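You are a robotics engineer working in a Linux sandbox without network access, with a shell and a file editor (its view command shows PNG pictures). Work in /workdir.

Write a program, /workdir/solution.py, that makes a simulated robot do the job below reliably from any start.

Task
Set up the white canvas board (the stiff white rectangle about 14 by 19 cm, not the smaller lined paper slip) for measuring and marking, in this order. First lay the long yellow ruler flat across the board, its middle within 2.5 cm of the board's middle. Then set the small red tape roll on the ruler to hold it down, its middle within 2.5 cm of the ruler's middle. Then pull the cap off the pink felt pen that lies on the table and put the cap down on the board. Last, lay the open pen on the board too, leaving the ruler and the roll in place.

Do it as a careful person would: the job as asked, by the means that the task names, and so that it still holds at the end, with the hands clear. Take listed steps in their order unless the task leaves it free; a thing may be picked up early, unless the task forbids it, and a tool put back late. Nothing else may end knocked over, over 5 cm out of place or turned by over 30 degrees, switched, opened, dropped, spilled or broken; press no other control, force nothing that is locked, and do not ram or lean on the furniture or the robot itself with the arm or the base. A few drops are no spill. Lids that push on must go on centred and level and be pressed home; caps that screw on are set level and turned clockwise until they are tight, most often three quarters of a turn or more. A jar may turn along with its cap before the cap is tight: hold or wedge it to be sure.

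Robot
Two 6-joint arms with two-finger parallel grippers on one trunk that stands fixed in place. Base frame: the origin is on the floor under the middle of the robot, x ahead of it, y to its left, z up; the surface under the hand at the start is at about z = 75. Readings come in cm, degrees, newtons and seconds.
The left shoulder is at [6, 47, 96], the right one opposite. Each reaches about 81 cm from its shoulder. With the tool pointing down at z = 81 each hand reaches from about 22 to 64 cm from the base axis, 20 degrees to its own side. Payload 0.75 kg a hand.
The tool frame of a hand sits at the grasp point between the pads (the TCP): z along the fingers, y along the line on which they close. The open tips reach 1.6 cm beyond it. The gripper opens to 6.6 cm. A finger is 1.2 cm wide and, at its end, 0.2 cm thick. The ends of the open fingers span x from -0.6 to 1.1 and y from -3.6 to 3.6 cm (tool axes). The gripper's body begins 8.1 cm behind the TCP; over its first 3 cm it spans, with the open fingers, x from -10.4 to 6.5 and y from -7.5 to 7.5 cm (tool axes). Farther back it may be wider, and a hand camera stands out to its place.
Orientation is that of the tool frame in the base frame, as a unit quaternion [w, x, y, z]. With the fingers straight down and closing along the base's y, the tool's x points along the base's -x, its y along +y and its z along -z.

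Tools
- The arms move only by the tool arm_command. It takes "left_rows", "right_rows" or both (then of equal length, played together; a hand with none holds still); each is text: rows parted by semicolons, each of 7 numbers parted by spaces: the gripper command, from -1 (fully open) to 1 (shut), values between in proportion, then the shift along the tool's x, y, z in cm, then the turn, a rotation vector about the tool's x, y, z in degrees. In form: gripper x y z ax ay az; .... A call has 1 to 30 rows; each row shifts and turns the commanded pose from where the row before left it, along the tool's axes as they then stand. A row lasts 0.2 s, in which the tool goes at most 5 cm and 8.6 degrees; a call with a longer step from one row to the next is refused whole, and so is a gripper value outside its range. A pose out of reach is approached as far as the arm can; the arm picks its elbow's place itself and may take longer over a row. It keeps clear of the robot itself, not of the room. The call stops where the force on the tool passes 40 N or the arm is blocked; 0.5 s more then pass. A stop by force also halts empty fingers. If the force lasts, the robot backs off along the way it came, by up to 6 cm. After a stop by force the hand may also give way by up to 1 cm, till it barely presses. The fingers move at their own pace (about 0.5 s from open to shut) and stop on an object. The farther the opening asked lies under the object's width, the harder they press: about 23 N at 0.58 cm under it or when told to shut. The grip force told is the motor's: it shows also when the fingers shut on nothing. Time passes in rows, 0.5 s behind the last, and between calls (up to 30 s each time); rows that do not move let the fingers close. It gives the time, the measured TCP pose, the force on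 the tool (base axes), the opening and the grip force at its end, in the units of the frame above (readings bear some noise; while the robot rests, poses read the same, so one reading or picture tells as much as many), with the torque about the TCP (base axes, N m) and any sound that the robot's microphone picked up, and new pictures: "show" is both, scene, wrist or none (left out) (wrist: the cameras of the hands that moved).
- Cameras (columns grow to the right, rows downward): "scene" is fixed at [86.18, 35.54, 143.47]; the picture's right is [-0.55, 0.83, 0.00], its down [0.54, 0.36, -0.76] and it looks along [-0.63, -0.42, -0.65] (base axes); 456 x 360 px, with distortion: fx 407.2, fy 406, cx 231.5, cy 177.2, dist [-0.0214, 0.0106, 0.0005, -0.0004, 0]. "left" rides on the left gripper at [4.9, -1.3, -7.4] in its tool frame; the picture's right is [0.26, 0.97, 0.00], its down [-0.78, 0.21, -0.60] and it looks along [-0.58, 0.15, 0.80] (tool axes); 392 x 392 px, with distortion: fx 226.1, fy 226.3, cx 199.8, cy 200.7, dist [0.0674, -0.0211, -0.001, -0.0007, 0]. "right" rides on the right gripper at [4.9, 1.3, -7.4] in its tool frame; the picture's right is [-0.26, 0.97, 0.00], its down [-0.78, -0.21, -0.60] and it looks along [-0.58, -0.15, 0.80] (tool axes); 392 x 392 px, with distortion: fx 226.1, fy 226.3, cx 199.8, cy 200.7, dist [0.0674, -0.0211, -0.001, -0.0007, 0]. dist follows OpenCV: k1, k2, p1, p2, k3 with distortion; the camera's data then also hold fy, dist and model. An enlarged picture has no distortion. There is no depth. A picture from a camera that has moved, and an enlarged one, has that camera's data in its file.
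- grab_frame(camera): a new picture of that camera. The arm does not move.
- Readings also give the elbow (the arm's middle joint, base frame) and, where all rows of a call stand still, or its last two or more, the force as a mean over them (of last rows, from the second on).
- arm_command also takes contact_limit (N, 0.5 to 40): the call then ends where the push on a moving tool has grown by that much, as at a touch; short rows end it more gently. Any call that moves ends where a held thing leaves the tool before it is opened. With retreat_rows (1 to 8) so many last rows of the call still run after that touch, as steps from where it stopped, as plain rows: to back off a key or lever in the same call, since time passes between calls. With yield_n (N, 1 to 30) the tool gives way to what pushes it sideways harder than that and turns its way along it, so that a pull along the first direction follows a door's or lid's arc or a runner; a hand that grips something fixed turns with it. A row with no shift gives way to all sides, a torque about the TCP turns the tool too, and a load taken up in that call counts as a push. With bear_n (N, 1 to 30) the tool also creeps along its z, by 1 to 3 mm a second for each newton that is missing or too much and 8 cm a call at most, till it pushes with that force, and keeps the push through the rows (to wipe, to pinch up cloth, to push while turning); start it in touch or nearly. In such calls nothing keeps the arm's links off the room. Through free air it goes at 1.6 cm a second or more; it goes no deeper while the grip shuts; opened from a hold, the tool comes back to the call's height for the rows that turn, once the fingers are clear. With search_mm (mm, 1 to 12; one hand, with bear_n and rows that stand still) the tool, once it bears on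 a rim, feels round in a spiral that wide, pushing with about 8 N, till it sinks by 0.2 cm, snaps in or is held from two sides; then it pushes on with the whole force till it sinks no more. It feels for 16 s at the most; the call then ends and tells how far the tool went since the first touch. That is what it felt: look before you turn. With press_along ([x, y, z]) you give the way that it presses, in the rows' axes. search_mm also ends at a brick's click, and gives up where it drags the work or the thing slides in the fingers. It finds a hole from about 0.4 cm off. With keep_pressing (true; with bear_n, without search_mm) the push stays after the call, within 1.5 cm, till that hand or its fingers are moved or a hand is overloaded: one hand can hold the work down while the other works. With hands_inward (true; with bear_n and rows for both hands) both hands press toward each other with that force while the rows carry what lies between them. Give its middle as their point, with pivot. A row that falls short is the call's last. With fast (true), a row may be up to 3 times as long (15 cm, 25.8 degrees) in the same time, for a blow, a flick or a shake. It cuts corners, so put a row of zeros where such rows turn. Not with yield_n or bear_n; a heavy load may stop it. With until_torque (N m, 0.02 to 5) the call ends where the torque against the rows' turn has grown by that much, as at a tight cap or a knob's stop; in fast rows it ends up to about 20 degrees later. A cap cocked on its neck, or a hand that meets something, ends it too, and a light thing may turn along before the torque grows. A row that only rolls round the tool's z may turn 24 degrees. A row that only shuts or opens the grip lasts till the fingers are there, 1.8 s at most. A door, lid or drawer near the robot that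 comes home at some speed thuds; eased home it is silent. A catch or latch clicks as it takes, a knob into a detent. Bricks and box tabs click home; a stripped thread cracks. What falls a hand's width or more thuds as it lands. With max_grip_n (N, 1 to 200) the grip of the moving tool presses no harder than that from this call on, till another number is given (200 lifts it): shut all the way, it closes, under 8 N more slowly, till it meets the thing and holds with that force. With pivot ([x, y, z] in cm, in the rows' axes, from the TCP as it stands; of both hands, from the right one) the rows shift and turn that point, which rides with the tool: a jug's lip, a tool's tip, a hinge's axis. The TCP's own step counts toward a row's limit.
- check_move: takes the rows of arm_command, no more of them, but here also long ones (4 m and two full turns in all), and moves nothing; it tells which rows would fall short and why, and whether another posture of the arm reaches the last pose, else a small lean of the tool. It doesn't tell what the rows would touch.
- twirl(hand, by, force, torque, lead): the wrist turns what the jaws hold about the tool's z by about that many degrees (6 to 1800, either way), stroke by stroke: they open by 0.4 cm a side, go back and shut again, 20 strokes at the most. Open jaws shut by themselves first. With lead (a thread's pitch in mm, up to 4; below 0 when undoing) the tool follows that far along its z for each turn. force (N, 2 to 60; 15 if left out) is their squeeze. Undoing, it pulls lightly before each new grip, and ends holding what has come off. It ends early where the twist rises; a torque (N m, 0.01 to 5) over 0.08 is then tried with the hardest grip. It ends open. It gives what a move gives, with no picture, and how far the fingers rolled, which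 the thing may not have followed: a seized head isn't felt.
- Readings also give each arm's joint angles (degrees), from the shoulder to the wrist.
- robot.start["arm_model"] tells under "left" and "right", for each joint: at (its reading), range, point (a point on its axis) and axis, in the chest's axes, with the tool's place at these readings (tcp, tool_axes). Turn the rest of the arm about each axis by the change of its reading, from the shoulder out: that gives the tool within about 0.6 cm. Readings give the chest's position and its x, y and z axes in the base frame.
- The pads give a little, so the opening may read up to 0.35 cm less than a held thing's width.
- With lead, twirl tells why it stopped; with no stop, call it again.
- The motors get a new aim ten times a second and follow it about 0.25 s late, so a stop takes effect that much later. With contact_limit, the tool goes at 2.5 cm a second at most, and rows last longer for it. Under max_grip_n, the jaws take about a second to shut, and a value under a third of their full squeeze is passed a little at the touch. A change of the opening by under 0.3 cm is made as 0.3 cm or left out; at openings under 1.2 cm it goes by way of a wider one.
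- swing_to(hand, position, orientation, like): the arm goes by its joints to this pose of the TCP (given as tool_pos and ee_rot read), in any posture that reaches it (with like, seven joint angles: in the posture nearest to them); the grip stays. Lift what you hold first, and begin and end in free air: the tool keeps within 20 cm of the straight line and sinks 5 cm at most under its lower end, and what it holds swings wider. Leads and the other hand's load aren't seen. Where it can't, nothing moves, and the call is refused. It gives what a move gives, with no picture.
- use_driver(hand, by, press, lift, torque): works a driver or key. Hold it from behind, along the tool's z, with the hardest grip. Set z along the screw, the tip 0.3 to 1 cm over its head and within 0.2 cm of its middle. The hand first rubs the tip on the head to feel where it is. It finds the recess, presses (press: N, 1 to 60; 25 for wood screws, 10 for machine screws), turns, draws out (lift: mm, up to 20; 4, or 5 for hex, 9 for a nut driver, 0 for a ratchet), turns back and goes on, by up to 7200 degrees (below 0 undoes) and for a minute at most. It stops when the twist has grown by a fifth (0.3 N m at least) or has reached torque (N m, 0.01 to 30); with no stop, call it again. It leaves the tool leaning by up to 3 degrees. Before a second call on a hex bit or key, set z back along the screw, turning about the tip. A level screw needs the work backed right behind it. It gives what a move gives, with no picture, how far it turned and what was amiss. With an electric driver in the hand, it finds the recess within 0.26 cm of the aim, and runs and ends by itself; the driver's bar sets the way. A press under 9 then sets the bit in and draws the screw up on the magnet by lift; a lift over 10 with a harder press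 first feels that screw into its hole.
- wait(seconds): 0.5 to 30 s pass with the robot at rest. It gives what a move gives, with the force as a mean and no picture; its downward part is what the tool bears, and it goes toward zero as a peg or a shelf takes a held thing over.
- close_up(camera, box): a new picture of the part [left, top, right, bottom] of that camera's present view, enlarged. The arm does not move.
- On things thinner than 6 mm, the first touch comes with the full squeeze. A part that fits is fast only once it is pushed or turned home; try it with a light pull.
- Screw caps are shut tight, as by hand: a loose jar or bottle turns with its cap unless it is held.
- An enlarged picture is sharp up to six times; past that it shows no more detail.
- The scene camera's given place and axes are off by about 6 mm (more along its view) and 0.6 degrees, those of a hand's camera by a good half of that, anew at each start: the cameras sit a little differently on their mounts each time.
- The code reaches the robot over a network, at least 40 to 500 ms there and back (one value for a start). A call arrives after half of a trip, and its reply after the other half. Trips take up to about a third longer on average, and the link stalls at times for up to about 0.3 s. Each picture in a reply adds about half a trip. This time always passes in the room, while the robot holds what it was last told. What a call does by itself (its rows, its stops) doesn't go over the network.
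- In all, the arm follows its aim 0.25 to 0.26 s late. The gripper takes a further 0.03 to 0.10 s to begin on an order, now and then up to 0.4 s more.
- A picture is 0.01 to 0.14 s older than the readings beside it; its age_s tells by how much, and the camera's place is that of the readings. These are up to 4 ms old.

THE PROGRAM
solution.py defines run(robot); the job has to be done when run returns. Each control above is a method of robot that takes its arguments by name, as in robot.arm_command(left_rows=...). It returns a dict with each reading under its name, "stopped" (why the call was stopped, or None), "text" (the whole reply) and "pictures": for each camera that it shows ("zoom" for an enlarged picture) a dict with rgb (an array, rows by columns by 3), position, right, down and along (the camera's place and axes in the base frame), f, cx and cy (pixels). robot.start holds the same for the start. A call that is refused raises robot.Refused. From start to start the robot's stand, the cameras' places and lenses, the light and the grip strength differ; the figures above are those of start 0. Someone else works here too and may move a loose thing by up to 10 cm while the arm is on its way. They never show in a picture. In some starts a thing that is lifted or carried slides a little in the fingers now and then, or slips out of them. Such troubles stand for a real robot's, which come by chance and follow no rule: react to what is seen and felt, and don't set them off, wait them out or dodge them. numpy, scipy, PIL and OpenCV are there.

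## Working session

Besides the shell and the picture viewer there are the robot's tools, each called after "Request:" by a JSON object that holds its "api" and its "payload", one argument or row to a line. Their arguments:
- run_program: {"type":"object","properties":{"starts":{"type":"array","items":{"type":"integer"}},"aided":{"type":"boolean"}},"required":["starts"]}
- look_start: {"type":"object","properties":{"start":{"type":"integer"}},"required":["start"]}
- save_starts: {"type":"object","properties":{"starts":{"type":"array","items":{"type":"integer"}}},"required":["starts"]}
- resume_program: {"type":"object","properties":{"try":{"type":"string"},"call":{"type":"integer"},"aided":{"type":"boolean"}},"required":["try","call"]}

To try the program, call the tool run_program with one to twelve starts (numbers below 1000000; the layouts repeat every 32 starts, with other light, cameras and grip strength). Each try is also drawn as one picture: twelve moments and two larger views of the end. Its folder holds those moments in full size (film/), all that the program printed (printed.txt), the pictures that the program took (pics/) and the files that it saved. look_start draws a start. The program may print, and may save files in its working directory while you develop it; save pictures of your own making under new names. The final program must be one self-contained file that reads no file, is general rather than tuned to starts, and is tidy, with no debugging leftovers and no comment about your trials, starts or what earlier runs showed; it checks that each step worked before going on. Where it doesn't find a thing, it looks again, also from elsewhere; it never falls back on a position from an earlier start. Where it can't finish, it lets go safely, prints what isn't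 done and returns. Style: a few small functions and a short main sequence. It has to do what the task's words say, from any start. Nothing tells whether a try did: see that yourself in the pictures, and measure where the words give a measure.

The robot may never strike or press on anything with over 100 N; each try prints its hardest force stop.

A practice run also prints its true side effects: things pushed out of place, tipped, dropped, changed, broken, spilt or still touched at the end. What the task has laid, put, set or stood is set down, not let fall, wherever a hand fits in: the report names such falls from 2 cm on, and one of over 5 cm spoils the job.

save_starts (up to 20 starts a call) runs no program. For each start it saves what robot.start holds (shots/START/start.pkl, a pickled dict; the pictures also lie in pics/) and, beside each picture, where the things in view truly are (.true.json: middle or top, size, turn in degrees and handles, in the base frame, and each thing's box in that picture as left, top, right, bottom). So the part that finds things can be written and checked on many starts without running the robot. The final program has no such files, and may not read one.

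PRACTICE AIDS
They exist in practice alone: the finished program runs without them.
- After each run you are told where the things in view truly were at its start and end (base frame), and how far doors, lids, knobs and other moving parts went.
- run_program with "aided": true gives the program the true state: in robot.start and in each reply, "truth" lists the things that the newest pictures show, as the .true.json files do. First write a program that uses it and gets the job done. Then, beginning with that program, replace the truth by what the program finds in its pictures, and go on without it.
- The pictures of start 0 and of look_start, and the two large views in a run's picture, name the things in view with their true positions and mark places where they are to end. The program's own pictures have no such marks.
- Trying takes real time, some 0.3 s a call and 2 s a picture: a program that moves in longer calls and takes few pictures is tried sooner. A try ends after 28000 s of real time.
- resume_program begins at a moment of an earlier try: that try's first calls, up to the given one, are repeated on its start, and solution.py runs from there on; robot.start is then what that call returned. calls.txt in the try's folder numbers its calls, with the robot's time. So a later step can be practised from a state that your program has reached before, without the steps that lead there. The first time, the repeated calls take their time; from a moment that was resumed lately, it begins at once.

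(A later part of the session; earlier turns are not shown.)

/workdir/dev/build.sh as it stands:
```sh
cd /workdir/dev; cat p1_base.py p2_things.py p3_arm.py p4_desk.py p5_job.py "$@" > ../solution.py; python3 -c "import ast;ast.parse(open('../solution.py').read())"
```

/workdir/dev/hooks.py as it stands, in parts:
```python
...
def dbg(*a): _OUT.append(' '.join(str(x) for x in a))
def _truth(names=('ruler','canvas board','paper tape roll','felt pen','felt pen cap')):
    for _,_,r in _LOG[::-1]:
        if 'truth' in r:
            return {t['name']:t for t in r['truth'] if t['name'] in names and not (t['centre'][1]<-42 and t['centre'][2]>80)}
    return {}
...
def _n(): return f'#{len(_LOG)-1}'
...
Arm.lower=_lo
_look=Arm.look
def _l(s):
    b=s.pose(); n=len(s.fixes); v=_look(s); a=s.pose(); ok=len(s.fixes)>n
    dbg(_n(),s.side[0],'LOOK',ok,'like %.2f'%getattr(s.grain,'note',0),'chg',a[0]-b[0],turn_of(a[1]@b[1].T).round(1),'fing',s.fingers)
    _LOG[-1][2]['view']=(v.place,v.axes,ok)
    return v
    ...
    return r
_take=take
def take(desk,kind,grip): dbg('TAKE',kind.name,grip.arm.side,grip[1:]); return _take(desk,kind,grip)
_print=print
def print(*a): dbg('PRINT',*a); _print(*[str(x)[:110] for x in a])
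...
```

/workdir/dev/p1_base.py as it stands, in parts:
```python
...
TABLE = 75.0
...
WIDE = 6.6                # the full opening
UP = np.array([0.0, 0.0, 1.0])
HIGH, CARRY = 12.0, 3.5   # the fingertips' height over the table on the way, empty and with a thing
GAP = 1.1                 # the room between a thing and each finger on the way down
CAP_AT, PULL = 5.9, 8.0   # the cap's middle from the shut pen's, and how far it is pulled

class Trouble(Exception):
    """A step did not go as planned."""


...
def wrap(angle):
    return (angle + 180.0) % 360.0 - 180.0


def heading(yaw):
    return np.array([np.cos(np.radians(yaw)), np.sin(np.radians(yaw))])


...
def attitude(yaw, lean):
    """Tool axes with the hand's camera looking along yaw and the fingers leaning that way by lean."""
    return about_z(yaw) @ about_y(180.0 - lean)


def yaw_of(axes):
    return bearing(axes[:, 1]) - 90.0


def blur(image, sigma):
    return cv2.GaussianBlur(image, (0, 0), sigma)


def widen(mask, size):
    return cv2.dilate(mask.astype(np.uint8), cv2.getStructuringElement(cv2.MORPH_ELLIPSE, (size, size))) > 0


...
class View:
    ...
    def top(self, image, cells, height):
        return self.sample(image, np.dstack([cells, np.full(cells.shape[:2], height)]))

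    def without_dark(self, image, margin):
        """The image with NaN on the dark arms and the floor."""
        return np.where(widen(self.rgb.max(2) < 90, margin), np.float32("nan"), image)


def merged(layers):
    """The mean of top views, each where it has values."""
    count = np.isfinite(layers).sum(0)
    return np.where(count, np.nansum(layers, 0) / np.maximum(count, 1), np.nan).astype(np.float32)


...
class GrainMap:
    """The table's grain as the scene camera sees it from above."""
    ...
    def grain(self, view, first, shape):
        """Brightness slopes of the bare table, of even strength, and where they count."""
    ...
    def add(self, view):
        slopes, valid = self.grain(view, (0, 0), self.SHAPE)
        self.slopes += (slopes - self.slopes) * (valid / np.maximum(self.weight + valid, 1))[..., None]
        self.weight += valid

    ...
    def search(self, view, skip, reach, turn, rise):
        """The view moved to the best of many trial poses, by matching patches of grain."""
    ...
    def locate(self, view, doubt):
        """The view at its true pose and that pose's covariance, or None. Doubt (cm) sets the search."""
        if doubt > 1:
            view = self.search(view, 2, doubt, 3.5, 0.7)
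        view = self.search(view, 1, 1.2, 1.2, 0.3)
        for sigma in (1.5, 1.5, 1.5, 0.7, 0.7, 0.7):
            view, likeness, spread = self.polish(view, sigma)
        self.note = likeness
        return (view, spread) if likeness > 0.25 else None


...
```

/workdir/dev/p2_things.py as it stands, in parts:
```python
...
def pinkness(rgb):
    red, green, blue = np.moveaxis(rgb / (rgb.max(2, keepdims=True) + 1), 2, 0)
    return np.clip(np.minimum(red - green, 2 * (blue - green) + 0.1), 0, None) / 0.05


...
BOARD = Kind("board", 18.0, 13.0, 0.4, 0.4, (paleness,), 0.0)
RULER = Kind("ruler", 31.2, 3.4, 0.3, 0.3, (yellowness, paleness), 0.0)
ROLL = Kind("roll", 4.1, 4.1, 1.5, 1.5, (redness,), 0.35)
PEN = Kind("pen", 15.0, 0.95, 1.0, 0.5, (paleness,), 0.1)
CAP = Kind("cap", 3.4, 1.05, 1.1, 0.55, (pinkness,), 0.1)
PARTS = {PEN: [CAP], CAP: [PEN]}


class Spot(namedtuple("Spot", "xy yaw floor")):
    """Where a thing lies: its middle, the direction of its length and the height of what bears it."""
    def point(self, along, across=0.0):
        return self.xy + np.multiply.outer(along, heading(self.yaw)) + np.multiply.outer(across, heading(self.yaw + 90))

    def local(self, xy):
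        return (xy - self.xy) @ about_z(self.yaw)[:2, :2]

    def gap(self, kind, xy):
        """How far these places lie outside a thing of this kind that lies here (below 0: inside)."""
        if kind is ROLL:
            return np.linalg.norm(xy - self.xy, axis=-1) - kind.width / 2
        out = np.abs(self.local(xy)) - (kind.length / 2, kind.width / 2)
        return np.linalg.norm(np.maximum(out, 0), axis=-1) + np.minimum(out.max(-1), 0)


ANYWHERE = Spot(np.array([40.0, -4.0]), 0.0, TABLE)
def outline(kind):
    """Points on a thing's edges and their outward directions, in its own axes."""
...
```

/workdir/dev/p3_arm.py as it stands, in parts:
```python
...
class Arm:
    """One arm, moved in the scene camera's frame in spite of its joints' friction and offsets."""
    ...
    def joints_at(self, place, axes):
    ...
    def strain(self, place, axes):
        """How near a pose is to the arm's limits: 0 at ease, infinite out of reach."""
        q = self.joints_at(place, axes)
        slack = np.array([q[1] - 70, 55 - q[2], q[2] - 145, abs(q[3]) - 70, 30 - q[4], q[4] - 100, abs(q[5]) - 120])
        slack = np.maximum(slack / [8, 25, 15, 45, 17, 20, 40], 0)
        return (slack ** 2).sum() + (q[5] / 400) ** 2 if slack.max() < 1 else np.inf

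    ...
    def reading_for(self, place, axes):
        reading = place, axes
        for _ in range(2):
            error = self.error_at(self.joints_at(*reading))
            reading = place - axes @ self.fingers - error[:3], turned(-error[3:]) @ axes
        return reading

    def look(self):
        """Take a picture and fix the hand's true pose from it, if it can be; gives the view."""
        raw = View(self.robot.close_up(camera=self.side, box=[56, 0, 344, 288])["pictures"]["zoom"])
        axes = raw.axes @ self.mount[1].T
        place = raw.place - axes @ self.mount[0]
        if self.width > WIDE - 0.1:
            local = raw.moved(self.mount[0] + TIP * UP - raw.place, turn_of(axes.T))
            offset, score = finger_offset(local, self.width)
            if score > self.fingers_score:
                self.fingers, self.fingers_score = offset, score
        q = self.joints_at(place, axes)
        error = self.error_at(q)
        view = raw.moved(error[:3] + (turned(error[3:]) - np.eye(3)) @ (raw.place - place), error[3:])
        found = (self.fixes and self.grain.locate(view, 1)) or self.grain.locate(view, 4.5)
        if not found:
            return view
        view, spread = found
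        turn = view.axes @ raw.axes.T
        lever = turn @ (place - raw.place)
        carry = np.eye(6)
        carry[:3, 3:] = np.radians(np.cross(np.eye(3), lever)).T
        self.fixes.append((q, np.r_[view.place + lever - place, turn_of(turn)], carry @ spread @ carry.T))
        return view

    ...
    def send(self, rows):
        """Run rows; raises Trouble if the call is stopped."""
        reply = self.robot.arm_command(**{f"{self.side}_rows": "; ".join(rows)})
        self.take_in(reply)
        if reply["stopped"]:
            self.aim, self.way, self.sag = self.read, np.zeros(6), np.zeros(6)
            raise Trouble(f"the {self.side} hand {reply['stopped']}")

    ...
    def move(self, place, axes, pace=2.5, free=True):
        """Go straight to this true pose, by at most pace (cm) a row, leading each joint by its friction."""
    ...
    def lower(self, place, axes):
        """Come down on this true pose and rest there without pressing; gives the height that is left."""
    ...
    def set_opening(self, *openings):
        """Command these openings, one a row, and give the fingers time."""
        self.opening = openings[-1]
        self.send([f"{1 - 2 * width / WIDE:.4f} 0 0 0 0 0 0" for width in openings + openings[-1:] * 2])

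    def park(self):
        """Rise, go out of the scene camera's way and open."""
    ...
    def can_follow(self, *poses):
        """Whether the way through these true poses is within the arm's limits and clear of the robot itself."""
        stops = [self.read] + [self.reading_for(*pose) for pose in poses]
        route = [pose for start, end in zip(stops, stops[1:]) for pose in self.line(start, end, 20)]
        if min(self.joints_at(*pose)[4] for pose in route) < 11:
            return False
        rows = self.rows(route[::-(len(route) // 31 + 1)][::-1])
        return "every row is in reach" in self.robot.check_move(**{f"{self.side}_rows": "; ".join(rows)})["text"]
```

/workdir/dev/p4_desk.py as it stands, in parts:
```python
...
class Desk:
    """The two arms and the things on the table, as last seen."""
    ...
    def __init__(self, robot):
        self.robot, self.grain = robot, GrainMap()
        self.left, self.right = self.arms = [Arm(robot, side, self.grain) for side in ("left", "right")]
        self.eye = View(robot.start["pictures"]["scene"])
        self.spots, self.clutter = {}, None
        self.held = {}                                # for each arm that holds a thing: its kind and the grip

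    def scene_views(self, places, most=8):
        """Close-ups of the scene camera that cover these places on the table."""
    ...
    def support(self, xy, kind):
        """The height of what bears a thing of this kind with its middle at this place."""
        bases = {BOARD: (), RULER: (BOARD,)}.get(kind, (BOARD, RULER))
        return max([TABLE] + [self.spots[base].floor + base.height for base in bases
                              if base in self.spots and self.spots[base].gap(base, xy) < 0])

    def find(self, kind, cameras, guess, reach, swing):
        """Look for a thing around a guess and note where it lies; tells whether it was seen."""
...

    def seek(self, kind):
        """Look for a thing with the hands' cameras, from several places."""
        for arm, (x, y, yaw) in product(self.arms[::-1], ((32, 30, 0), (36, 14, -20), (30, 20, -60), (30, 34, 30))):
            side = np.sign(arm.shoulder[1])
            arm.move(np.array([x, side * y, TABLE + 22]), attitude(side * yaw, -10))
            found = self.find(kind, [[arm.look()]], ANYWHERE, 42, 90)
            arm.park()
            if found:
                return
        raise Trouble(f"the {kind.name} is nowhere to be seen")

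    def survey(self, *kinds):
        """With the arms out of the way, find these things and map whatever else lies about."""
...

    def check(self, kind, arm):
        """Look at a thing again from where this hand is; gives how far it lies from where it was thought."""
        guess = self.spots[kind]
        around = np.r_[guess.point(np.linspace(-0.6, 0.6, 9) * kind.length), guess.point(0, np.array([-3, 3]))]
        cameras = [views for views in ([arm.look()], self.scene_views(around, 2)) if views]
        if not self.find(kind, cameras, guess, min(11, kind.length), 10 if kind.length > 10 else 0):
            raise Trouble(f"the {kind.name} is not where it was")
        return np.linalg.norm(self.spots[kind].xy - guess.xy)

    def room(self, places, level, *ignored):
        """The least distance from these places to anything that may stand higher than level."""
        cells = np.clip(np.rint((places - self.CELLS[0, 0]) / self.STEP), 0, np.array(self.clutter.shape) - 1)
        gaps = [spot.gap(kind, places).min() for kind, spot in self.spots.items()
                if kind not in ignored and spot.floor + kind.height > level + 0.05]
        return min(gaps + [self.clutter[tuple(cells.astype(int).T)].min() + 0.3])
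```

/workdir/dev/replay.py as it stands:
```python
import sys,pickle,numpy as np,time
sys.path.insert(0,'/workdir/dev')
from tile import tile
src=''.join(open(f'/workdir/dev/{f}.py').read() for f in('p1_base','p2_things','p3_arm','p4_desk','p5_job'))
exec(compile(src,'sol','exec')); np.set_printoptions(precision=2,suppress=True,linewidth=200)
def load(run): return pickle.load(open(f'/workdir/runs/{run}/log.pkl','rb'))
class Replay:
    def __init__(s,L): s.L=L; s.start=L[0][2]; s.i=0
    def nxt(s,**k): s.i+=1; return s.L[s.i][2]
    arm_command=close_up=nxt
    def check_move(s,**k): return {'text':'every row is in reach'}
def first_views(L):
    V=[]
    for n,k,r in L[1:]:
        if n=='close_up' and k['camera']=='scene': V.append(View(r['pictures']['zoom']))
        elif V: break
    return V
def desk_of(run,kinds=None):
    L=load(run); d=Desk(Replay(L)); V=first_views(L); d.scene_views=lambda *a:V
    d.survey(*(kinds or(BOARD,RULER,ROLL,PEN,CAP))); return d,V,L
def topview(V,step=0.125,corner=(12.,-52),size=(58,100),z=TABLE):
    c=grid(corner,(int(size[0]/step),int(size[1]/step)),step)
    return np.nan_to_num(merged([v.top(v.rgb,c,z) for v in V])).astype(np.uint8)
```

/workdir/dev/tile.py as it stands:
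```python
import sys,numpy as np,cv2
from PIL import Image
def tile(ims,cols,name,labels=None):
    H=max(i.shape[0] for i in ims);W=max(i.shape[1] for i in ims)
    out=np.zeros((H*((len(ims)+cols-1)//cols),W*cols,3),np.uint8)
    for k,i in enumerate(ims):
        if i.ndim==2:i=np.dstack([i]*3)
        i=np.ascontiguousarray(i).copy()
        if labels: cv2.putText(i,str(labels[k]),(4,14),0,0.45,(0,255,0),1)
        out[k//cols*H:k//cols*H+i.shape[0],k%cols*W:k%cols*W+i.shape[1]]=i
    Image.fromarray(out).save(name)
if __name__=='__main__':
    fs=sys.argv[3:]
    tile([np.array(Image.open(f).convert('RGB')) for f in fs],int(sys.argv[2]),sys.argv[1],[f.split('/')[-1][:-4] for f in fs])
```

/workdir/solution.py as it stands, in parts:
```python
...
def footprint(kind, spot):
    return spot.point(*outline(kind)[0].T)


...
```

View /workdir/dev/t.png

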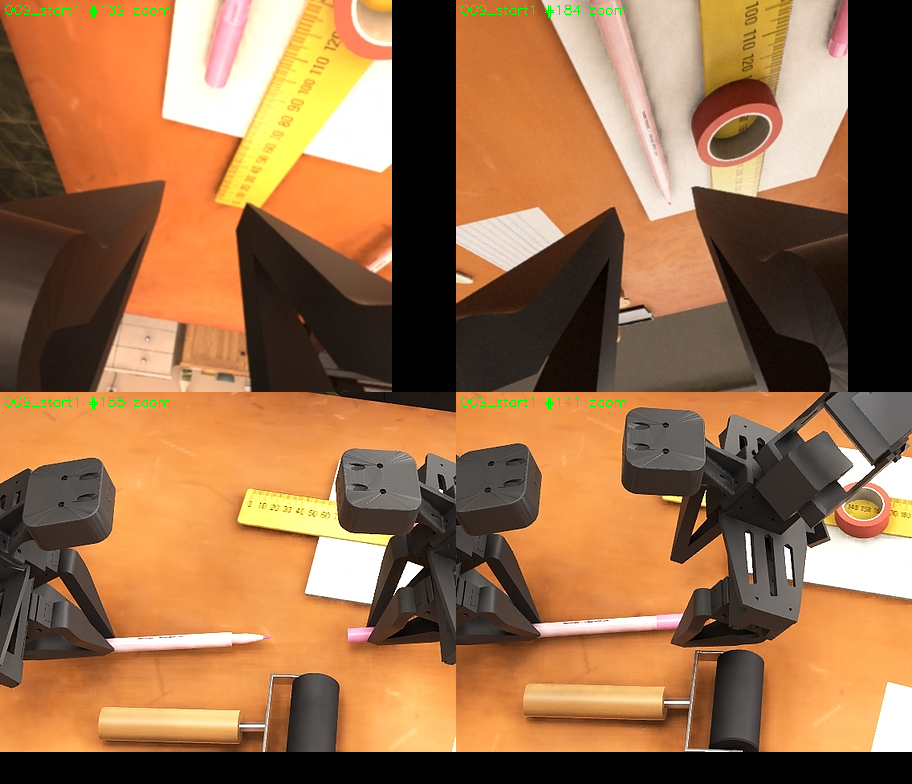

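```bash
cd /workdir/dev; mkdir -p old; cp p?_*.py old/; python3 - <<'E'
import re
def sub(f,a,b):
    s=open(f).read(); assert s.count(a)==1,(f,a,s.count(a)); open(f,'w').write(s.replace(a,b))
# registration
sub('p1_base.py','''        """The view at its true pose and that pose's covariance, or None. Doubt (cm) sets the search."""
''','''        """The view at its best pose, its likeness to the map and the pose's covariance. Doubt (cm) sets the search."""
''')
sub('p1_base.py','''        self.note = likeness
        return (view, spread) if likeness > 0.25 else None
''','''        return view, likeness, spread
''')
sub('p3_arm.py','''        found = (self.fixes and self.grain.locate(view, 1)) or self.grain.locate(view, 4.5)
        if not found:
            return view
        view, spread = found
''','''        fits = [self.grain.locate(view, 1)] if self.fixes else []
        if not fits or fits[0][1] < 0.45:
            fits.append(self.grain.locate(view, 4.5))
        best, likeness, spread = max(fits, key=lambda fit: fit[1])
        if likeness < 0.27:
            return view
        view, spread = best, spread * max(1, 0.45 / likeness) ** 6
''')
sub('p3_arm.py','''        """Run rows; raises Trouble if the call is stopped."""''','''        """Run rows; raises Trouble if the call is stopped or falls short."""''')
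sub('p3_arm.py','''        if reply["stopped"]:
''','''        if reply["stopped"] or "out of reach" in reply["text"]:
''')
sub('p3_arm.py','''{reply['stopped']}")''','''{reply['stopped'] or 'fell short'}")''')
sub('p3_arm.py','''        stops = [self.read] + [self.reading_for(*pose) for pose in poses]
''','''        stops = [self.read] + [self.reading_for(place - [0.6, 0, 0.6], axes) for place, axes in poses]
''')
sub('p2_things.py','''    return np.clip(np.minimum(red - green, 2 * (blue - green) + 0.1), 0, None) / 0.05
''','''    return np.clip(np.minimum(red - green, 2 * (blue - green) + 0.04), 0, None) / 0.05


def blush(rgb):
    return np.minimum((rgb[..., 0] - rgb[..., 1]) / (rgb.max(2) + 1), 0.2) / 0.05
''')
sub('p2_things.py','0.5, (paleness,), 0.1)','0.5, (paleness, blush), 0.1)')
s=open('p4_desk.py').read()
a=s.index('    def seek(self'); b=s.index('    def check(self')
s=s[:a]+'''    def survey(self):
        """With the arms out of the way, find the things in sight and map whatever else lies about."""
        views = self.scene_views(self.CELLS[24:216:8, 16:368:8].reshape(-1, 2))
        for view in views:
            self.grain.add(view)
        self.spots = {}
        for kind in (BOARD, RULER, ROLL, PEN, CAP):
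            self.find(kind, [views], ANYWHERE, 42, 90)
        tops = [view.top(view.without_dark(blur(np.log(view.rgb[..., 1] + 20), 1.5), 3), self.CELLS, TABLE) for view in views]
        slope = merged([np.hypot(*np.gradient(top, self.STEP)) for top in tops])
        self.edges = (slope > 0.4) | widen(~widen(np.isfinite(slope), 7), 7)
        self.map_clutter()

    def map_clutter(self):
        """Note the distance from each cell to the nearest edge that is no part of the known things."""
        for kind, spot in self.spots.items():
            self.edges &= spot.gap(kind, self.CELLS) > 0.9 + kind.height
        self.clutter = self.STEP * cv2.distanceTransform((~self.edges).astype(np.uint8), cv2.DIST_L2, 3)

    def seek(self, kind):
        """Look for a thing with the hands' cameras: by the things it belongs with, then all over the table."""
        places = [self.spots[other].xy for other in PARTS.get(kind, []) + [BOARD] if other in self.spots]
        for xy in places + [np.array([x, y]) for y in (-32, -12, 10, 30) for x in (28, 46)]:
            arm = self.left if xy[1] > 0 else self.right
            pose = min(((np.r_[xy - 0.3 * lean * heading(0), TABLE + 16], attitude(0, lean)) for lean in (0, 15, 30)),
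                       key=lambda pose: arm.strain(*pose))
            if arm.strain(*pose) < np.inf and arm.can_follow(pose):
                arm.move(*pose)
                view = arm.look()
                arm.park()
                if self.find(kind, [[view]], ANYWHERE._replace(xy=xy), 20, 90):
                    return self.map_clutter()
        raise Trouble(f"the {kind.name} is nowhere to be seen")

'''+s[b:]
s=s.replace("self.spots, self.clutter = {}, None","self.spots, self.edges, self.clutter = {}, None, None")
open('p4_desk.py','w').write(s)
E
cat > p5_job.py <<'E'


# ---------------------------------------------------------------- choosing grips and places

BODY = np.array([[x, side * y, z] for side in (1, -1) for x, y, z in (       # the gripper's outer corners
    (6.5, 2.0, -9.0), (6.5, 2.0, -11.5), (3.0, 4.0, -9.7), (3.0, 7.5, -9.7), (-3.0, 7.5, -9.7), (-10.4, 2.5, -9.7))])


class Grip(namedtuple("Grip", "arm shift turn lean")):
    """How a hand holds a thing: how far along it, turned from its length by how much, and its lean."""

    def pose(self, spot, lift=0.0):
        height = spot.floor + 0.55 * abs(np.sin(np.radians(self.lean))) + lift
        return np.r_[spot.point(self.shift), height], attitude(spot.yaw + self.turn, self.lean)

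    def descent(self, spot, lift=HIGH):
        return self.pose(spot, lift), self.pose(spot)


def any_grips(desk, kind):
    shifts = np.arange(-6, 7, 1.5) if kind.length > 10 else [0.0]
    turns = range(0, 360, 20) if kind is ROLL else (0, 180)
    return [Grip(*choice) for choice in product(desk.arms, shifts, turns, (-20, 0, 10, 20, 30))
            if abs(choice[1]) < kind.length / 3]


def crowding(room, wanted):
    return 8 * max(0.0, 1 - room / wanted) ** 2


def awkwardness(desk, kind, grip, spot):
    """How ill this grip suits a thing at this spot: the arm's strain and the want of room for the hand."""
    cost = sum(grip.arm.strain(*pose) for pose in grip.descent(spot))
    if cost == np.inf:
        return cost
    place, axes = grip.pose(spot)
    fingers = place + np.array(list(product((-0.6, 1.0), (kind.width / 2 + GAP) * np.array([1, -1]), [0]))) @ axes.T
    cost += crowding(desk.room(fingers[:, :2], spot.floor, kind, *desk.joined_to(kind)), 1.2)
    body = place + BODY @ axes.T
    for height, weight in ((5.5, 0.5), (9.0, 0.15)):
        low = body[body[:, 2] < TABLE + height]
        if len(low):
            cost += weight * crowding(desk.room(low[:, :2], low[:, 2].min() - 2.0), 3.0)
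    return cost


def best_goal(desk, kind, grip, goals):
    """The cost and the spot of the goal that suits this grip best. Goals are (cost, spot) pairs."""
    start = grip.arm.joints_at(*grip.pose(desk.spots[kind]))
    best = np.inf, None
    for cost, goal in sorted(goals, key=lambda pair: pair[0]):
        if cost < best[0]:
            end = grip.arm.joints_at(*grip.pose(goal))
            twist = abs(end[3] + end[5] - start[3] - start[5])
            cost += awkwardness(desk, kind, grip, goal) + (twist / 200) ** 2
            best = min(best, (cost, goal), key=lambda pair: pair[0])
    return best


def goal_in_reach(desk, kind, grip, goals, via=()):
    """The best goal that the arm can get to by way of these poses, or None."""
    for _ in range(12):
        goal = best_goal(desk, kind, grip, goals)[1]
        if goal is None or grip.arm.can_follow(*via, *grip.descent(goal, CARRY)):
            return goal
        goals = [(cost, spot) for cost, spot in goals
                 if spot.xy[0] > goal.xy[0] + 0.5 or abs(wrap(spot.yaw - goal.yaw)) > 40]
    return None


def best_grip(desk, kind, grips, goals):
    """The grip with which a thing is best brought to one of the goals, or None."""
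    spot, plans = desk.spots[kind], []
    for grip in grips:
        cost = awkwardness(desk, kind, grip, spot) + (grip.shift / 7) ** 2 + (grip.lean / 45) ** 2
        if cost < np.inf:
            plans.append((cost + best_goal(desk, kind, grip, goals)[0], grip))
    for cost, grip in sorted(plans, key=lambda plan: plan[0])[:20]:
        down = grip.descent(spot)
        if cost < np.inf and grip.arm.can_follow(*down) and goal_in_reach(desk, kind, grip, goals, down):
            return grip
    return None


def free_goals(desk, kind, spots, wanted):
    """Those of the spots that have room for the thing, each with its cost."""
    rooms = (desk.room(spot.footprint(kind), spot.floor, kind, *desk.joined_to(kind)) for spot in spots)
    return [(crowding(room, wanted), spot) for room, spot in zip(rooms, spots) if room > 0]


def nearby_goals(desk, kind, xs, ys):
    """Free spots on the table, shifted by so much from where the thing lies."""
    start = desk.spots[kind]
    goals = free_goals(desk, kind, [Spot(start.xy + shift, start.yaw, TABLE) for shift in product(xs, ys)], 3.0)
    return [(cost + np.linalg.norm(spot.xy - start.xy) / 10, spot) for cost, spot in goals]


def ruler_goals(desk):
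    board = desk.spots[BOARD]
    goals = []
    for shift, turn, flip in product((0, -0.6, 0.6), (0, -8, 8, -16, 16, -30, 30), (0, 180)):
        spot = Spot(board.point(shift), board.yaw + turn + flip, TABLE + BOARD.height)
        cost = crowding(desk.room(spot.footprint(RULER), spot.floor, RULER), 2.0)
        goals.append((cost + 0.1 * abs(shift) + (turn / 10) ** 2, spot))
    return goals


def roll_goals(desk):
    ruler = desk.spots[RULER]
    return [(0.0, Spot(ruler.xy, yaw, ruler.floor + RULER.height)) for yaw in range(-90, 91, 30)]


def board_goals(desk, kind, alongs, turns):
    """Spots on the bare board with room from its edges and from all that is on it."""
    board, goals = desk.spots[BOARD], []
    for along, across, side, turn in product(alongs, np.arange(2.6, 5.6, 0.3), (1, -1), turns):
        spot = Spot(board.point(along, side * across), board.yaw + turn, TABLE + BOARD.height)
        places = spot.footprint(kind)
        room = min(desk.room(places, spot.floor, kind), -board.gap(BOARD, places).max())
        if room > 0:
            goals.append((crowding(room, 2.0), spot))
    return goals


def pen_goals(desk):
    return board_goals(desk, PEN, (-1.0, -0.5, 0.0, 0.5, 1.0), [flip + turn for flip in (0, 180) for turn in (0, -6, 6, -14, 14)])


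def cap_goals(desk):
    """Spots for the cap that leave the pen's best spot free."""
    pen = best_goal(desk, PEN, pen_grip(desk), pen_goals(desk))[1]
    goals = board_goals(desk, CAP, (-6.2, -5.2, -4.0, 4.0, 5.2, 6.2), range(0, 360, 15))
    return [(cost + (crowding(pen.gap(PEN, spot.xy), 4.0) if pen else 0), spot) for cost, spot in goals]


def pen_grip(desk):
    return Grip(desk.right, -4.8, 0, 35)


def cap_grip(desk):
    return Grip(desk.left, 0.2, 180, 35)


def meeting_cost(desk, pen):
    """How ill a spot of the shut pen suits the right hand holding it while the left pulls at its cap."""
    cost = awkwardness(desk, PEN, pen_grip(desk), pen)
    for pull in (0, PULL):
        if cost < np.inf:
            cost += awkwardness(desk, CAP, cap_grip(desk), pen._replace(xy=pen.point(CAP_AT + pull)))
    return cost


def meeting_goals(desk):
    spots = [Spot(np.array([x, y], float), yaw, TABLE)
             for x, y, yaw in product(range(28, 50, 2), range(-22, 0, 2), (75, 90, 105, 120))]
    return [(cost + meeting_cost(desk, spot), spot) for cost, spot in free_goals(desk, PEN, spots, 3.0)]


# ---------------------------------------------------------------- handling

def make_sure_held(arm, kind):
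    if not kind.width - 0.55 < arm.width < kind.width + 0.4:
        raise Trouble(f"the {kind.name} is not in the {arm.side} hand")


def approach(desk, kind, grip):
    """Come to just over a thing, looking twice on the way down."""
    arm = grip.arm
    arm.move(*grip.pose(desk.spots[kind], HIGH))
    for lift in (7.5, 3.0):
        arm.move(*grip.pose(desk.spots[kind], lift), 1.5)
        if desk.check(kind, arm) > 2.5:
            raise Trouble(f"the {kind.name} has been moved")
        if not arm.can_follow(grip.pose(desk.spots[kind])):
            raise Trouble(f"the {arm.side} hand can't get down to the {kind.name} this way")


def take(desk, kind, grip):
    """Grip a thing where it lies."""
    arm = grip.arm
    approach(desk, kind, grip)
    arm.set_opening(kind.width + 2 * GAP)
    if arm.lower(*grip.pose(desk.spots[kind], kind.depth)) > 0.6:
        raise Trouble(f"something is in the way beside the {kind.name}")
    arm.set_opening(kind.width + GAP, kind.width + 0.3, 0)
    make_sure_held(arm, kind)
    desk.held[arm] = kind, grip


def carry(desk, kind, grip, base, goals):
    """Carry a held thing low to the best of the goals on base (None: the table) and rest it there."""
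    arm = grip.arm
    arm.shift((desk.spots[kind].floor + CARRY + 0.3 - arm.pose()[0][2]) * UP, 0.7)
    for _ in range(3):
        goal = goal_in_reach(desk, kind, grip, goals(desk))
        if goal is None:
            break
        make_sure_held(arm, kind)
        arm.move(*grip.pose(goal._replace(floor=TABLE), CARRY), 2.0)
        if base is None:
            arm.look()
        if (base is None or desk.check(base, arm) < 0.6) and arm.can_follow(grip.pose(goal)):
            make_sure_held(arm, kind)
            arm.lower(*grip.pose(goal, min(kind.depth, 0.1) - 0.05))
            desk.spots[kind] = goal
            return
    raise Trouble(f"there is no place for the {kind.name}")


def rise(arm):
    arm.shift(1.5 * UP, 0.5, free=False)
    arm.shift(6 * UP)


def release(desk, arm):
    """Open the fingers a little and rise."""
    desk.held.pop(arm, None)
    arm.set_opening(*np.minimum(arm.width + np.array([0.0, 0.5, 1.0, 1.6]), WIDE))
    rise(arm)


def bring(desk, kind, base, goals):
    """Pick a thing up, put it at one of the goals and let go; one too near the trunk is only drawn out."""
    grip = best_grip(desk, kind, any_grips(desk, kind), goals(desk))
    if grip is None and kind is RULER:
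        return draw_out(desk)
    if grip is None:
        raise Trouble(f"no hand reaches the {kind.name}")
    take(desk, kind, grip)
    carry(desk, kind, grip, base, goals)
    release(desk, grip.arm)


def draw_out(desk):
    """Slide the ruler away from the trunk with the fingertips resting on it."""
    goals = nearby_goals(desk, RULER, [max(30 - desk.spots[RULER].xy[0], 3)], range(-9, 10, 3))
    grip = best_grip(desk, RULER, [Grip(*choice) for choice in product(desk.arms, [0], (90, 270), (-20, -35))], goals)
    if grip is None:
        raise Trouble("no hand reaches the ruler")
    approach(desk, RULER, grip)
    grip.arm.set_opening(4.0)
    left = grip.arm.lower(*grip.pose(desk.spots[RULER], RULER.height))
    for spot in (desk.spots[RULER], best_goal(desk, RULER, grip, goals)[1]):
        grip.arm.move(*grip.pose(spot, RULER.height + left - 0.35), 0.5, free=False)
    rise(grip.arm)


def clear_hands(desk):
    """Set down whatever the hands still hold and take them out of the way."""
    for arm, (kind, grip) in list(desk.held.items()):
        place, axes = arm.pose()
        if arm.width > kind.width / 2:
            with suppress(Trouble):
                arm.lower(*grip._replace(shift=0).pose(Spot(place[:2], yaw_of(axes) - grip.turn,
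                                                            desk.support(place[:2], kind)), 0.1))
    for arm in desk.arms:
        with suppress(Trouble):
            if arm.opening == 0:
                release(desk, arm)
        arm.park()


# ---------------------------------------------------------------- the job

def off_middle(desk, kind, base):
    return np.linalg.norm(desk.spots[kind].xy - desk.spots[base].xy)


def roll_is_on(desk, spot):
    """Whether the roll lies on the ruler's outline at this spot."""
    return ROLL in desk.spots and spot.gap(RULER, desk.spots[ROLL].xy) < ROLL.width / 2


def ruler_is_laid(desk):
    return off_middle(desk, RULER, BOARD) < (2.1 if roll_is_on(desk, desk.spots[RULER]) else 1.4)


def lay_ruler(desk):
    board = desk.spots[BOARD]
    if roll_is_on(desk, desk.spots[RULER]) or roll_is_on(desk, board):
        goals = nearby_goals(desk, ROLL, range(-15, 16, 3), range(-24, 25, 3))
        bring(desk, ROLL, None, lambda desk: [(cost, spot) for cost, spot in goals if board.gap(RULER, spot.xy) > 5])
    else:
        bring(desk, RULER, BOARD, ruler_goals)


def is_on_board(kind, desk):
    board, ruler, spot = (desk.spots[k] for k in (BOARD, RULER, kind))
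    places = spot.footprint(kind)
    return (board.gap(BOARD, spot.xy) < -0.4 and board.gap(BOARD, places).max() < kind.length / 6
            and ruler.gap(RULER, places).min() > -0.5)


def uncap(desk):
    """Lay the pen where both hands reach it, or, if it lies so, pull the cap off and put both on the board."""
    hold, pull = pen_grip(desk), cap_grip(desk)
    pen = desk.spots[PEN]
    desk.spots[PEN] = pen._replace(yaw=pen.yaw + 180 * (pen.local(desk.spots[CAP].xy)[0] < 0))
    goals = meeting_goals(desk)
    if meeting_cost(desk, desk.spots[PEN]) > min([cost for cost, _ in goals] + [50]) + 2:
        return bring(desk, PEN, None, lambda desk: goals)
    take(desk, PEN, hold)
    pen = desk.spots[PEN]
    desk.spots[CAP] = pen._replace(xy=pen.point(CAP_AT))
    take(desk, CAP, pull)
    for grip in (hold, pull):
        grip.arm.shift(1.0 * UP, 0.5, free=False)
    pull.arm.shift(PULL * np.r_[heading(pen.yaw), 0], 1.0, free=False)
    hold.arm.set_opening(0)
    make_sure_held(hold.arm, PEN)
    carry(desk, CAP, pull, BOARD, cap_goals)
    release(desk, pull.arm)
    desk.check(CAP, pull.arm)
    pull.arm.park()
    if is_on_board(CAP, desk):
        carry(desk, PEN, hold, BOARD, pen_goals)
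        release(desk, hold.arm)


Step = namedtuple("Step", "words things is_done do")
STEPS = (
    Step("lay the ruler across the board", (BOARD, RULER), ruler_is_laid, lay_ruler),
    Step("set the roll on the ruler", (ROLL,), lambda desk: off_middle(desk, ROLL, RULER) < 1.4,
         lambda desk: bring(desk, ROLL, RULER, roll_goals)),
    Step("pull the cap off", (PEN, CAP), lambda desk: not desk.joined_to(PEN), uncap),
    Step("put the cap on the board", (), partial(is_on_board, CAP), lambda desk: bring(desk, CAP, BOARD, cap_goals)),
    Step("lay the pen on the board", (), partial(is_on_board, PEN), lambda desk: bring(desk, PEN, BOARD, pen_goals)))


def open_steps(desk):
    """Clear the hands, look at the table and give the steps from the first that is not seen to be done."""
    clear_hands(desk)
    desk.survey()
    for index, step in enumerate(STEPS):
        if not all(kind in desk.spots or desk.seek(kind) for kind in step.things) or not step.is_done(desk):
            return STEPS[index:]
    return ()


def run(robot):
    desk, steps = Desk(robot), STEPS
    for _ in range(ROUNDS):
        try:
            steps = open_steps(desk)
            if not steps:
                return
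            missing = [kind.name for kind in steps[0].things if kind not in desk.spots]
            if missing:
                raise Trouble(f"the {missing[0]} is nowhere to be seen")
            steps[0].do(desk)
        except (Trouble, robot.Refused) as trouble:
            print(trouble)
    with suppress(Trouble, robot.Refused):
        steps = open_steps(desk)
    for step in steps:
        print("not done:", step.words)
E
python3 - <<'E'
def sub(f,a,b):
    s=open(f).read(); assert s.count(a)==1,(f,a,s.count(a)); open(f,'w').write(s.replace(a,b))
sub('p4_desk.py','''                    return self.map_clutter()
        raise Trouble(f"the {kind.name} is nowhere to be seen")
''','''                    self.map_clutter()
                    return True
        return False
''')
sub('p4_desk.py','''        """Look for a thing with the hands' cameras: by the things it belongs with, then all over the table."""
        places = [self.spots[other].xy for other in PARTS.get(kind, []) + [BOARD] if other in self.spots]
''','''        """Look for a thing with the hands' cameras, by the pen and the board, then all over; tells if it was seen."""
        places = [self.spots[other].xy for other in (PEN, BOARD) if other in self.spots]
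''')
sub('p4_desk.py','''    def room(self''','''    def joined_to(self, kind):
        """What comes along with a thing: the pen and its cap while the cap is on."""
        if kind not in (PEN, CAP) or PEN not in self.spots or CAP not in self.spots:
            return ()
        along, across = np.abs(self.spots[PEN].local(self.spots[CAP].xy))
        return (PEN, CAP) if abs(along - CAP_AT) < 1.4 and across < 0.7 else ()

    def room(self''')
sub('p2_things.py','PARTS = {PEN: [CAP], CAP: [PEN]}\n','')
sub('p2_things.py','''    def gap(self, kind, xy):''','''    def footprint(self, kind):
        return self.point(*outline(kind)[0].T)

    def gap(self, kind, xy):''')
sub('p1_base.py','''

class Trouble''','''ROUNDS = 20               # how often the table is looked over and the next step tried


class Trouble''')
sub('p1_base.py','pulled\nROUNDS','pulled\nROUNDS') if False else None
E
sed -n 17,30p p1_base.py
```

```text
TABLE = 75.0
TIP = 1.6                 # the fingertips lie this far beyond the TCP
WIDE = 6.6                # the full opening
UP = np.array([0.0, 0.0, 1.0])
HIGH, CARRY = 12.0, 3.5   # the fingertips' height over the table on the way, empty and with a thing
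GAP = 1.1                 # the room between a thing and each finger on the way down
CAP_AT, PULL = 5.9, 8.0   # the cap's middle from the shut pen's, and how far it is pulled
ROUNDS = 20               # how often the table is looked over and the next step tried


class Trouble(Exception):
    """A step did not go as planned."""
```

```bash
cd /workdir/dev; python3 - <<'E'
def sub(f,a,b):
    s=open(f).read(); assert s.count(a)==1,(f,a,s.count(a)); open(f,'w').write(s.replace(a,b))
sub('hooks.py','''_look=Arm.look
def _l(s):
    b=s.pose();''','''_LK=[]
_loc=GrainMap.locate
def _lc(s,v,d):
    r=_loc(s,v,d); _LK.append(round(float(r[1]),2)); return r
GrainMap.locate=_lc
_look=Arm.look
def _l(s):
    _LK.clear(); b=s.pose();''')
sub('hooks.py',"""'like %.2f'%getattr(s.grain,'note',0)""","'like',_LK")
sub('hooks.py',"""_take=take
def take(desk,kind,grip): dbg('TAKE',kind.name,grip.arm.side,grip[1:]); return _take(desk,kind,grip)
""","""_app=approach
def approach(desk,kind,grip): dbg('TAKE',kind.name,grip.arm.side,[float(x) for x in grip[1:]]); return _app(desk,kind,grip)
_os=open_steps
def open_steps(desk):
    r=_os(desk); dbg(_n(),'STEP',r[0].words if r else 'ALL DONE','t %.0f'%[x[2]['time'] for x in _LOG if 'time' in x[2]][-1],'|',' '.join(f"{k}{t['centre']}y{t['yaw']:.0f}t{t['tilt']}" for k,t in _truth().items())); return r
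_seek=Desk.seek
def _sk(s,k): dbg('SEEK',k.name); return _seek(s,k)
Desk.seek=_sk
""")
sub('replay.py','d.survey(*(kinds or(BOARD,RULER,ROLL,PEN,CAP)))','d.survey()')
E
cat > t_plan.py <<'E'
from replay import *
for run in sys.argv[1:]:
  for lim in (0,28.5):
    d,V,L=desk_of(run)
    for a in d.arms: a.can_follow=lambda *P:min(p[0] for p,R in P if p[1]>-15 or 1)>lim or P[-1][0][1]<-15
    def show(k,g,goals):
        t=time.time(); G=goals(d)
        if len(g)>1:
            for a in d.arms: a.can_follow=lambda *P:True
            gr=best_grip(d,k,g,G)
            for a in d.arms: a.can_follow=lambda *P:P[-1][0][0]>lim
        else: gr=g[0]
        if gr is None: print(run,k.name,'NONE'); return
        goal=goal_in_reach(d,k,gr,G); b=d.spots[BOARD]; c=[c for c,s in G if s is goal][0]
        print(run,k.name,gr.arm.side,[float(x) for x in gr[1:]],'pick %.2f'%awkwardness(d,k,gr,d.spots[k]),'goal %.2f+%.2f'%(c,awkwardness(d,k,gr,goal)),goal.xy,goal.xy-b.xy,round(goal.yaw),gr.arm.joints_at(*gr.pose(goal)).round(),'%.1fs'%(time.time()-t)); d.spots[k]=goal
    show(RULER,any_grips(d,RULER),ruler_goals); show(ROLL,any_grips(d,ROLL),roll_goals); print(sorted([(round(float(c),1),*s.xy.tolist(),s.yaw) for c,s in meeting_goals(d)])[:4]); G=meeting_goals(d); show(PEN,any_grips(d,PEN),lambda d:G)
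    p=d.spots[PEN]; d.spots[CAP]=p._replace(xy=p.point(CAP_AT))
    show(CAP,[cap_grip(d)],cap_goals); show(PEN,[pen_grip(d)],pen_goals)
    if '2' not in run[-1]: break
E
python3 t_plan.py 011_start2 009_start1 008_start0
```

```text
011_start2 ruler right [3.0, 180.0, 0.0] pick 0.11 goal 0.06+0.12 [30.55  4.22] [ 0.  -0.6] -90 [ 63.  62.  53.   0.  64. -27.] 0.3s
011_start2 roll left [0.0, 320.0, 0.0] pick 0.00 goal 0.00+0.00 [30.55  4.22] [ 0.  -0.6] -30 [-60.  53.  71.  -0.  56.  10.] 0.2s
[(2.3, 40.0, -12.0, 90), (2.6, 40.0, -4.0, 90), (2.8, 40.0, -14.0, 90), (2.9, 40.0, -8.0, 90)]
011_start2 pen right [0.0, 0.0, 0.0] pick 0.01 goal 2.30+0.02 [ 40. -12.] [  9.45 -16.82] 90 [ 46.  53.  73.   0.  54. -44.] 0.2s
011_start2 cap left [0.2, 180.0, 35.0] pick 0.69 goal 0.36+1.54 [26.18  0.78] [-4.37 -4.03] 90 [-59.  45.  99. -75.  18.  99.] 0.6s
011_start2 pen right [-4.8, 0.0, 35.0] pick 0.14 goal 0.50+0.13 [34.95  4.85] [4.4  0.03] 90 [ 50.  52.  83.  55.  27. -86.] 0.1s
011_start2 ruler right [3.0, 180.0, 0.0] pick 0.11 goal 0.06+0.12 [30.55  4.22] [ 0.  -0.6] -90 [ 63.  62.  53.   0.  64. -27.] 0.3s
011_start2 roll left [0.0, 320.0, 0.0] pick 0.00 goal 0.00+0.00 [30.55  4.22] [ 0.  -0.6] -30 [-60.  53.  71.  -0.  56.  10.] 0.2s
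[(2.3, 40.0, -12.0, 90), (2.6, 40.0, -4.0, 90), (2.8, 40.0, -14.0, 90), (2.9, 40.0, -8.0, 90)]
011_start2 pen right [0.0, 0.0, 0.0] pick 0.01 goal 2.30+0.02 [ 40. -12.] [  9.45 -16.82] 90 [ 46.  53.  73.   0.  54. -44.] 0.2s
011_start2 cap left [0.2, 180.0, 35.0] pick 0.69 goal 9.61+0.25 [35.6  -1.34] [ 5.05 -6.16] 90 [-51.  54.  80. -52.  27.  82.] 1.5s
011_start2 pen right [-4.8, 0.0, 35.0] pick 0.14 goal 4.50+9.78 [34.04  5.84] [3.49 1.03] 90 [ 52.  52.  83.  54.  26. -84.] 0.4s
009_start1 ruler right [1.5, 180.0, 10.0] pick 0.35 goal 0.06+0.07 [33.12  4.41] [ 0.  -0.6] -90 [ 60.  62.  56.   6.  54. -34.] 0.4s
009_start1 roll left [0.0, 320.0, 0.0] pick 0.00 goal 0.00+0.00 [33.12  4.41] [ 0.  -0.6] -30 [-57.  55.  67.  -0.  58.  13.] 0.2s
[(1.6, 46.0, -12.0, 105), (2.9, 32.0, -22.0, 105), (3.5, 42.0, -12.0, 90), (3.5, 44.0, -12.0, 90)]
009_start1 pen right [0.0, 0.0, 0.0] pick 0.01 goal 1.57+0.07 [ 46. -12.] [ 12.88 -17.01] 105 [ 41.  61.  57.   0.  62. -64.] 0.1s
009_start1 cap left [0.2, 180.0, 35.0] pick 0.08 goal 0.36+0.64 [28.73 -0.2 ] [-4.39 -5.21] 90 [-57.  47.  94. -65.  20.  92.] 0.6s
009_start1 pen right [-4.8, 0.0, 35.0] pick 0.14 goal 0.50+0.10 [37.52  5.02] [4.4  0.01] 90 [ 48.  55.  78.  51.  30. -83.] 0.2s
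008_start0 ruler right [6.0, 180.0, 10.0] pick 0.08 goal 0.06+0.52 [40.3   6.42] [ 0.01 -0.6 ] -89 [ 52.  66.  47.   7.  60. -42.] 0.6s
008_start0 roll left [0.0, 320.0, 0.0] pick 0.00 goal 0.00+0.04 [40.3   6.42] [ 0.01 -0.6 ] -30 [-50.  60.  57.  -0.  62.  20.] 0.2s
[(3.3, 38.0, -20.0, 105), (3.8, 32.0, -18.0, 90), (3.8, 38.0, -18.0, 105), (3.9, 32.0, -20.0, 90)]
008_start0 pen right [0.0, 0.0, 0.0] pick 0.01 goal 3.33+0.05 [ 38. -20.] [ -2.29 -27.02] 105 [ 40.  44.  93.   0.  44. -65.] 0.2s
008_start0 cap left [0.2, 180.0, 35.0] pick 1.59 goal 0.36+0.36 [35.84 10.97] [-4.45  3.95] 91 [-38.  43. 102. -70.  28. 113.] 0.6s
008_start0 pen right [-4.8, 0.0, 35.0] pick 0.25 goal 0.50+0.10 [44.69  7.08] [4.4  0.05] 91 [ 43.  65.  55.  40.  41. -74.] 0.2s
```

```bash
cd /workdir/dev; python3 - <<'E'
def sub(f,a,b):
    s=open(f).read(); assert s.count(a)==1,(f,a,s.count(a)); open(f,'w').write(s.replace(a,b))
sub('p5_job.py','''    """Spots for the cap that leave the pen's best spot free."""
    pen = best_goal(desk, PEN, pen_grip(desk), pen_goals(desk))[1]
    goals = board_goals(desk, CAP, (-6.2, -5.2, -4.0, 4.0, 5.2, 6.2), range(0, 360, 15))
    return [(cost + (crowding(pen.gap(PEN, spot.xy), 4.0) if pen else 0), spot) for cost, spot in goals]
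''','''    """Spots for the cap that leave the pen's best spot free, above all where the fingers will hold it."""
    pen = best_goal(desk, PEN, pen_grip(desk), pen_goals(desk))[1] or desk.spots[PEN]
    fingers = pen.point(pen_grip(desk).shift)
    return [(cost + crowding(pen.gap(PEN, spot.xy), 4.0) + crowding(np.linalg.norm(spot.xy - fingers), 8.0), spot)
            for cost, spot in board_goals(desk, CAP, (-6.4, -5.2, -4.0, 4.0, 5.2, 6.4), range(0, 360, 15))]
''')
sub('p5_job.py','''    return board_goals(desk, PEN, (-1.0, -0.5, 0.0, 0.5, 1.0), [flip + turn for flip in (0, 180) for turn in (0, -6, 6, -14, 14)])
''','''    turns = [flip + turn for flip in (0, 180) for turn in (0, -4, 4, -8, 8, -15, 15)]
    return board_goals(desk, PEN, (-1.0, -0.5, 0.0, 0.5, 1.0), turns)
''')
E
python3 t_plan.py 011_start2 | tail -3
```

```text
011_start2 pen right [0.0, 0.0, 0.0] pick 0.01 goal 2.30+0.02 [ 40. -12.] [  9.45 -16.82] 90 [ 46.  53.  73.   0.  54. -44.] 0.2s
011_start2 cap left [0.2, 180.0, 35.0] pick 0.69 goal 8.75+1.17 [34.61 10.05] [4.06 5.23] 90 [-41.  43. 103. -72.  27. 113.] 1.6s
011_start2 pen right [-4.8, 0.0, 35.0] pick 0.14 goal 6.10+0.19 [35.56  3.86] [ 5.01 -0.96] 86 [ 50.  51.  86.  57.  24. -86.] 0.3s
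```

```bash
cd /workdir/dev; python3 - <<'E'
def sub(f,a,b):
    s=open(f).read(); assert s.count(a)==1,(f,a,s.count(a)); open(f,'w').write(s.replace(a,b))
s=open('p5_job.py').read()
a=s.index('def cap_goals'); b=s.index('def pen_grip')
s=s[:a]+'''def cap_goals(desk):
    """Spots for the cap, each with the added cost of what it leaves for the pen beyond the ruler."""
    goals = board_goals(desk, CAP, (-6.4, -5.2, -4.0, 4.0, 5.2, 6.4), range(0, 360, 15))
    places = np.reshape([spot.footprint(CAP) for _, spot in goals], (len(goals), len(outline(CAP)[0]), 2))
    rest = np.full(len(goals), 20.0)
    for cost, pen in pen_goals(desk):
        if pen.xy[0] > desk.spots[RULER].xy[0] and pen_grip(desk).arm.strain(*pen_grip(desk).pose(pen)) < 2:
            fingers = np.linalg.norm(places - pen.point(pen_grip(desk).shift), axis=2).min(1)
            rest = np.minimum(rest, cost + crowding(pen.gap(PEN, places).min(1), 2.0) + crowding(fingers, 5.0))
    return [(cost + more, spot) for (cost, spot), more in zip(goals, rest)]


'''+s[b:]
s=s.replace("return 8 * max(0.0, 1 - room / wanted) ** 2","return 8 * np.maximum(0.0, 1 - room / wanted) ** 2")
open('p5_job.py','w').write(s)
E
python3 t_plan.py 011_start2 009_start1| grep -v "^\[" | grep -v "ruler\|roll"
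```

```text
011_start2 pen right [0.0, 0.0, 0.0] pick 0.01 goal 2.30+0.02 [ 40. -12.] [  9.45 -16.82] 90 [ 46.  53.  73.   0.  54. -44.] 0.3s
011_start2 cap left [0.2, 180.0, 35.0] pick 0.69 goal 0.86+1.54 [26.18  0.78] [-4.37 -4.03] 90 [-59.  45.  99. -75.  18.  99.] 1.7s
011_start2 pen right [-4.8, 0.0, 35.0] pick 0.14 goal 0.50+0.13 [34.95  4.85] [4.4  0.03] 90 [ 50.  52.  83.  55.  27. -86.] 0.2s
011_start2 pen right [0.0, 0.0, 0.0] pick 0.01 goal 2.30+0.02 [ 40. -12.] [  9.45 -16.82] 90 [ 46.  53.  73.   0.  54. -44.] 0.2s
011_start2 cap left [0.2, 180.0, 35.0] pick 0.69 goal 7.64+0.35 [35.5  11.26] [4.95 6.44] 90 [-38.  43. 103. -71.  28. 114.] 2.4s
011_start2 pen right [-4.8, 0.0, 35.0] pick 0.14 goal 3.54+0.18 [34.35  4.35] [ 3.8  -0.47] 98 [ 48.  53.  80.  53.  34. -92.] 0.3s
009_start1 pen right [0.0, 0.0, 0.0] pick 0.01 goal 1.57+0.07 [ 46. -12.] [ 12.88 -17.01] 105 [ 41.  61.  57.   0.  62. -64.] 0.1s
009_start1 cap left [0.2, 180.0, 35.0] pick 0.08 goal 0.86+0.64 [28.73 -0.2 ] [-4.39 -5.21] 90 [-57.  47.  94. -65.  20.  92.] 1.6s
009_start1 pen right [-4.8, 0.0, 35.0] pick 0.14 goal 0.50+0.10 [37.52  5.02] [4.4  0.01] 90 [ 48.  55.  78.  51.  30. -83.] 0.2s
```

```bash
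cd /workdir; sh dev/build.sh hooks.py
```

```text
(no output)
```

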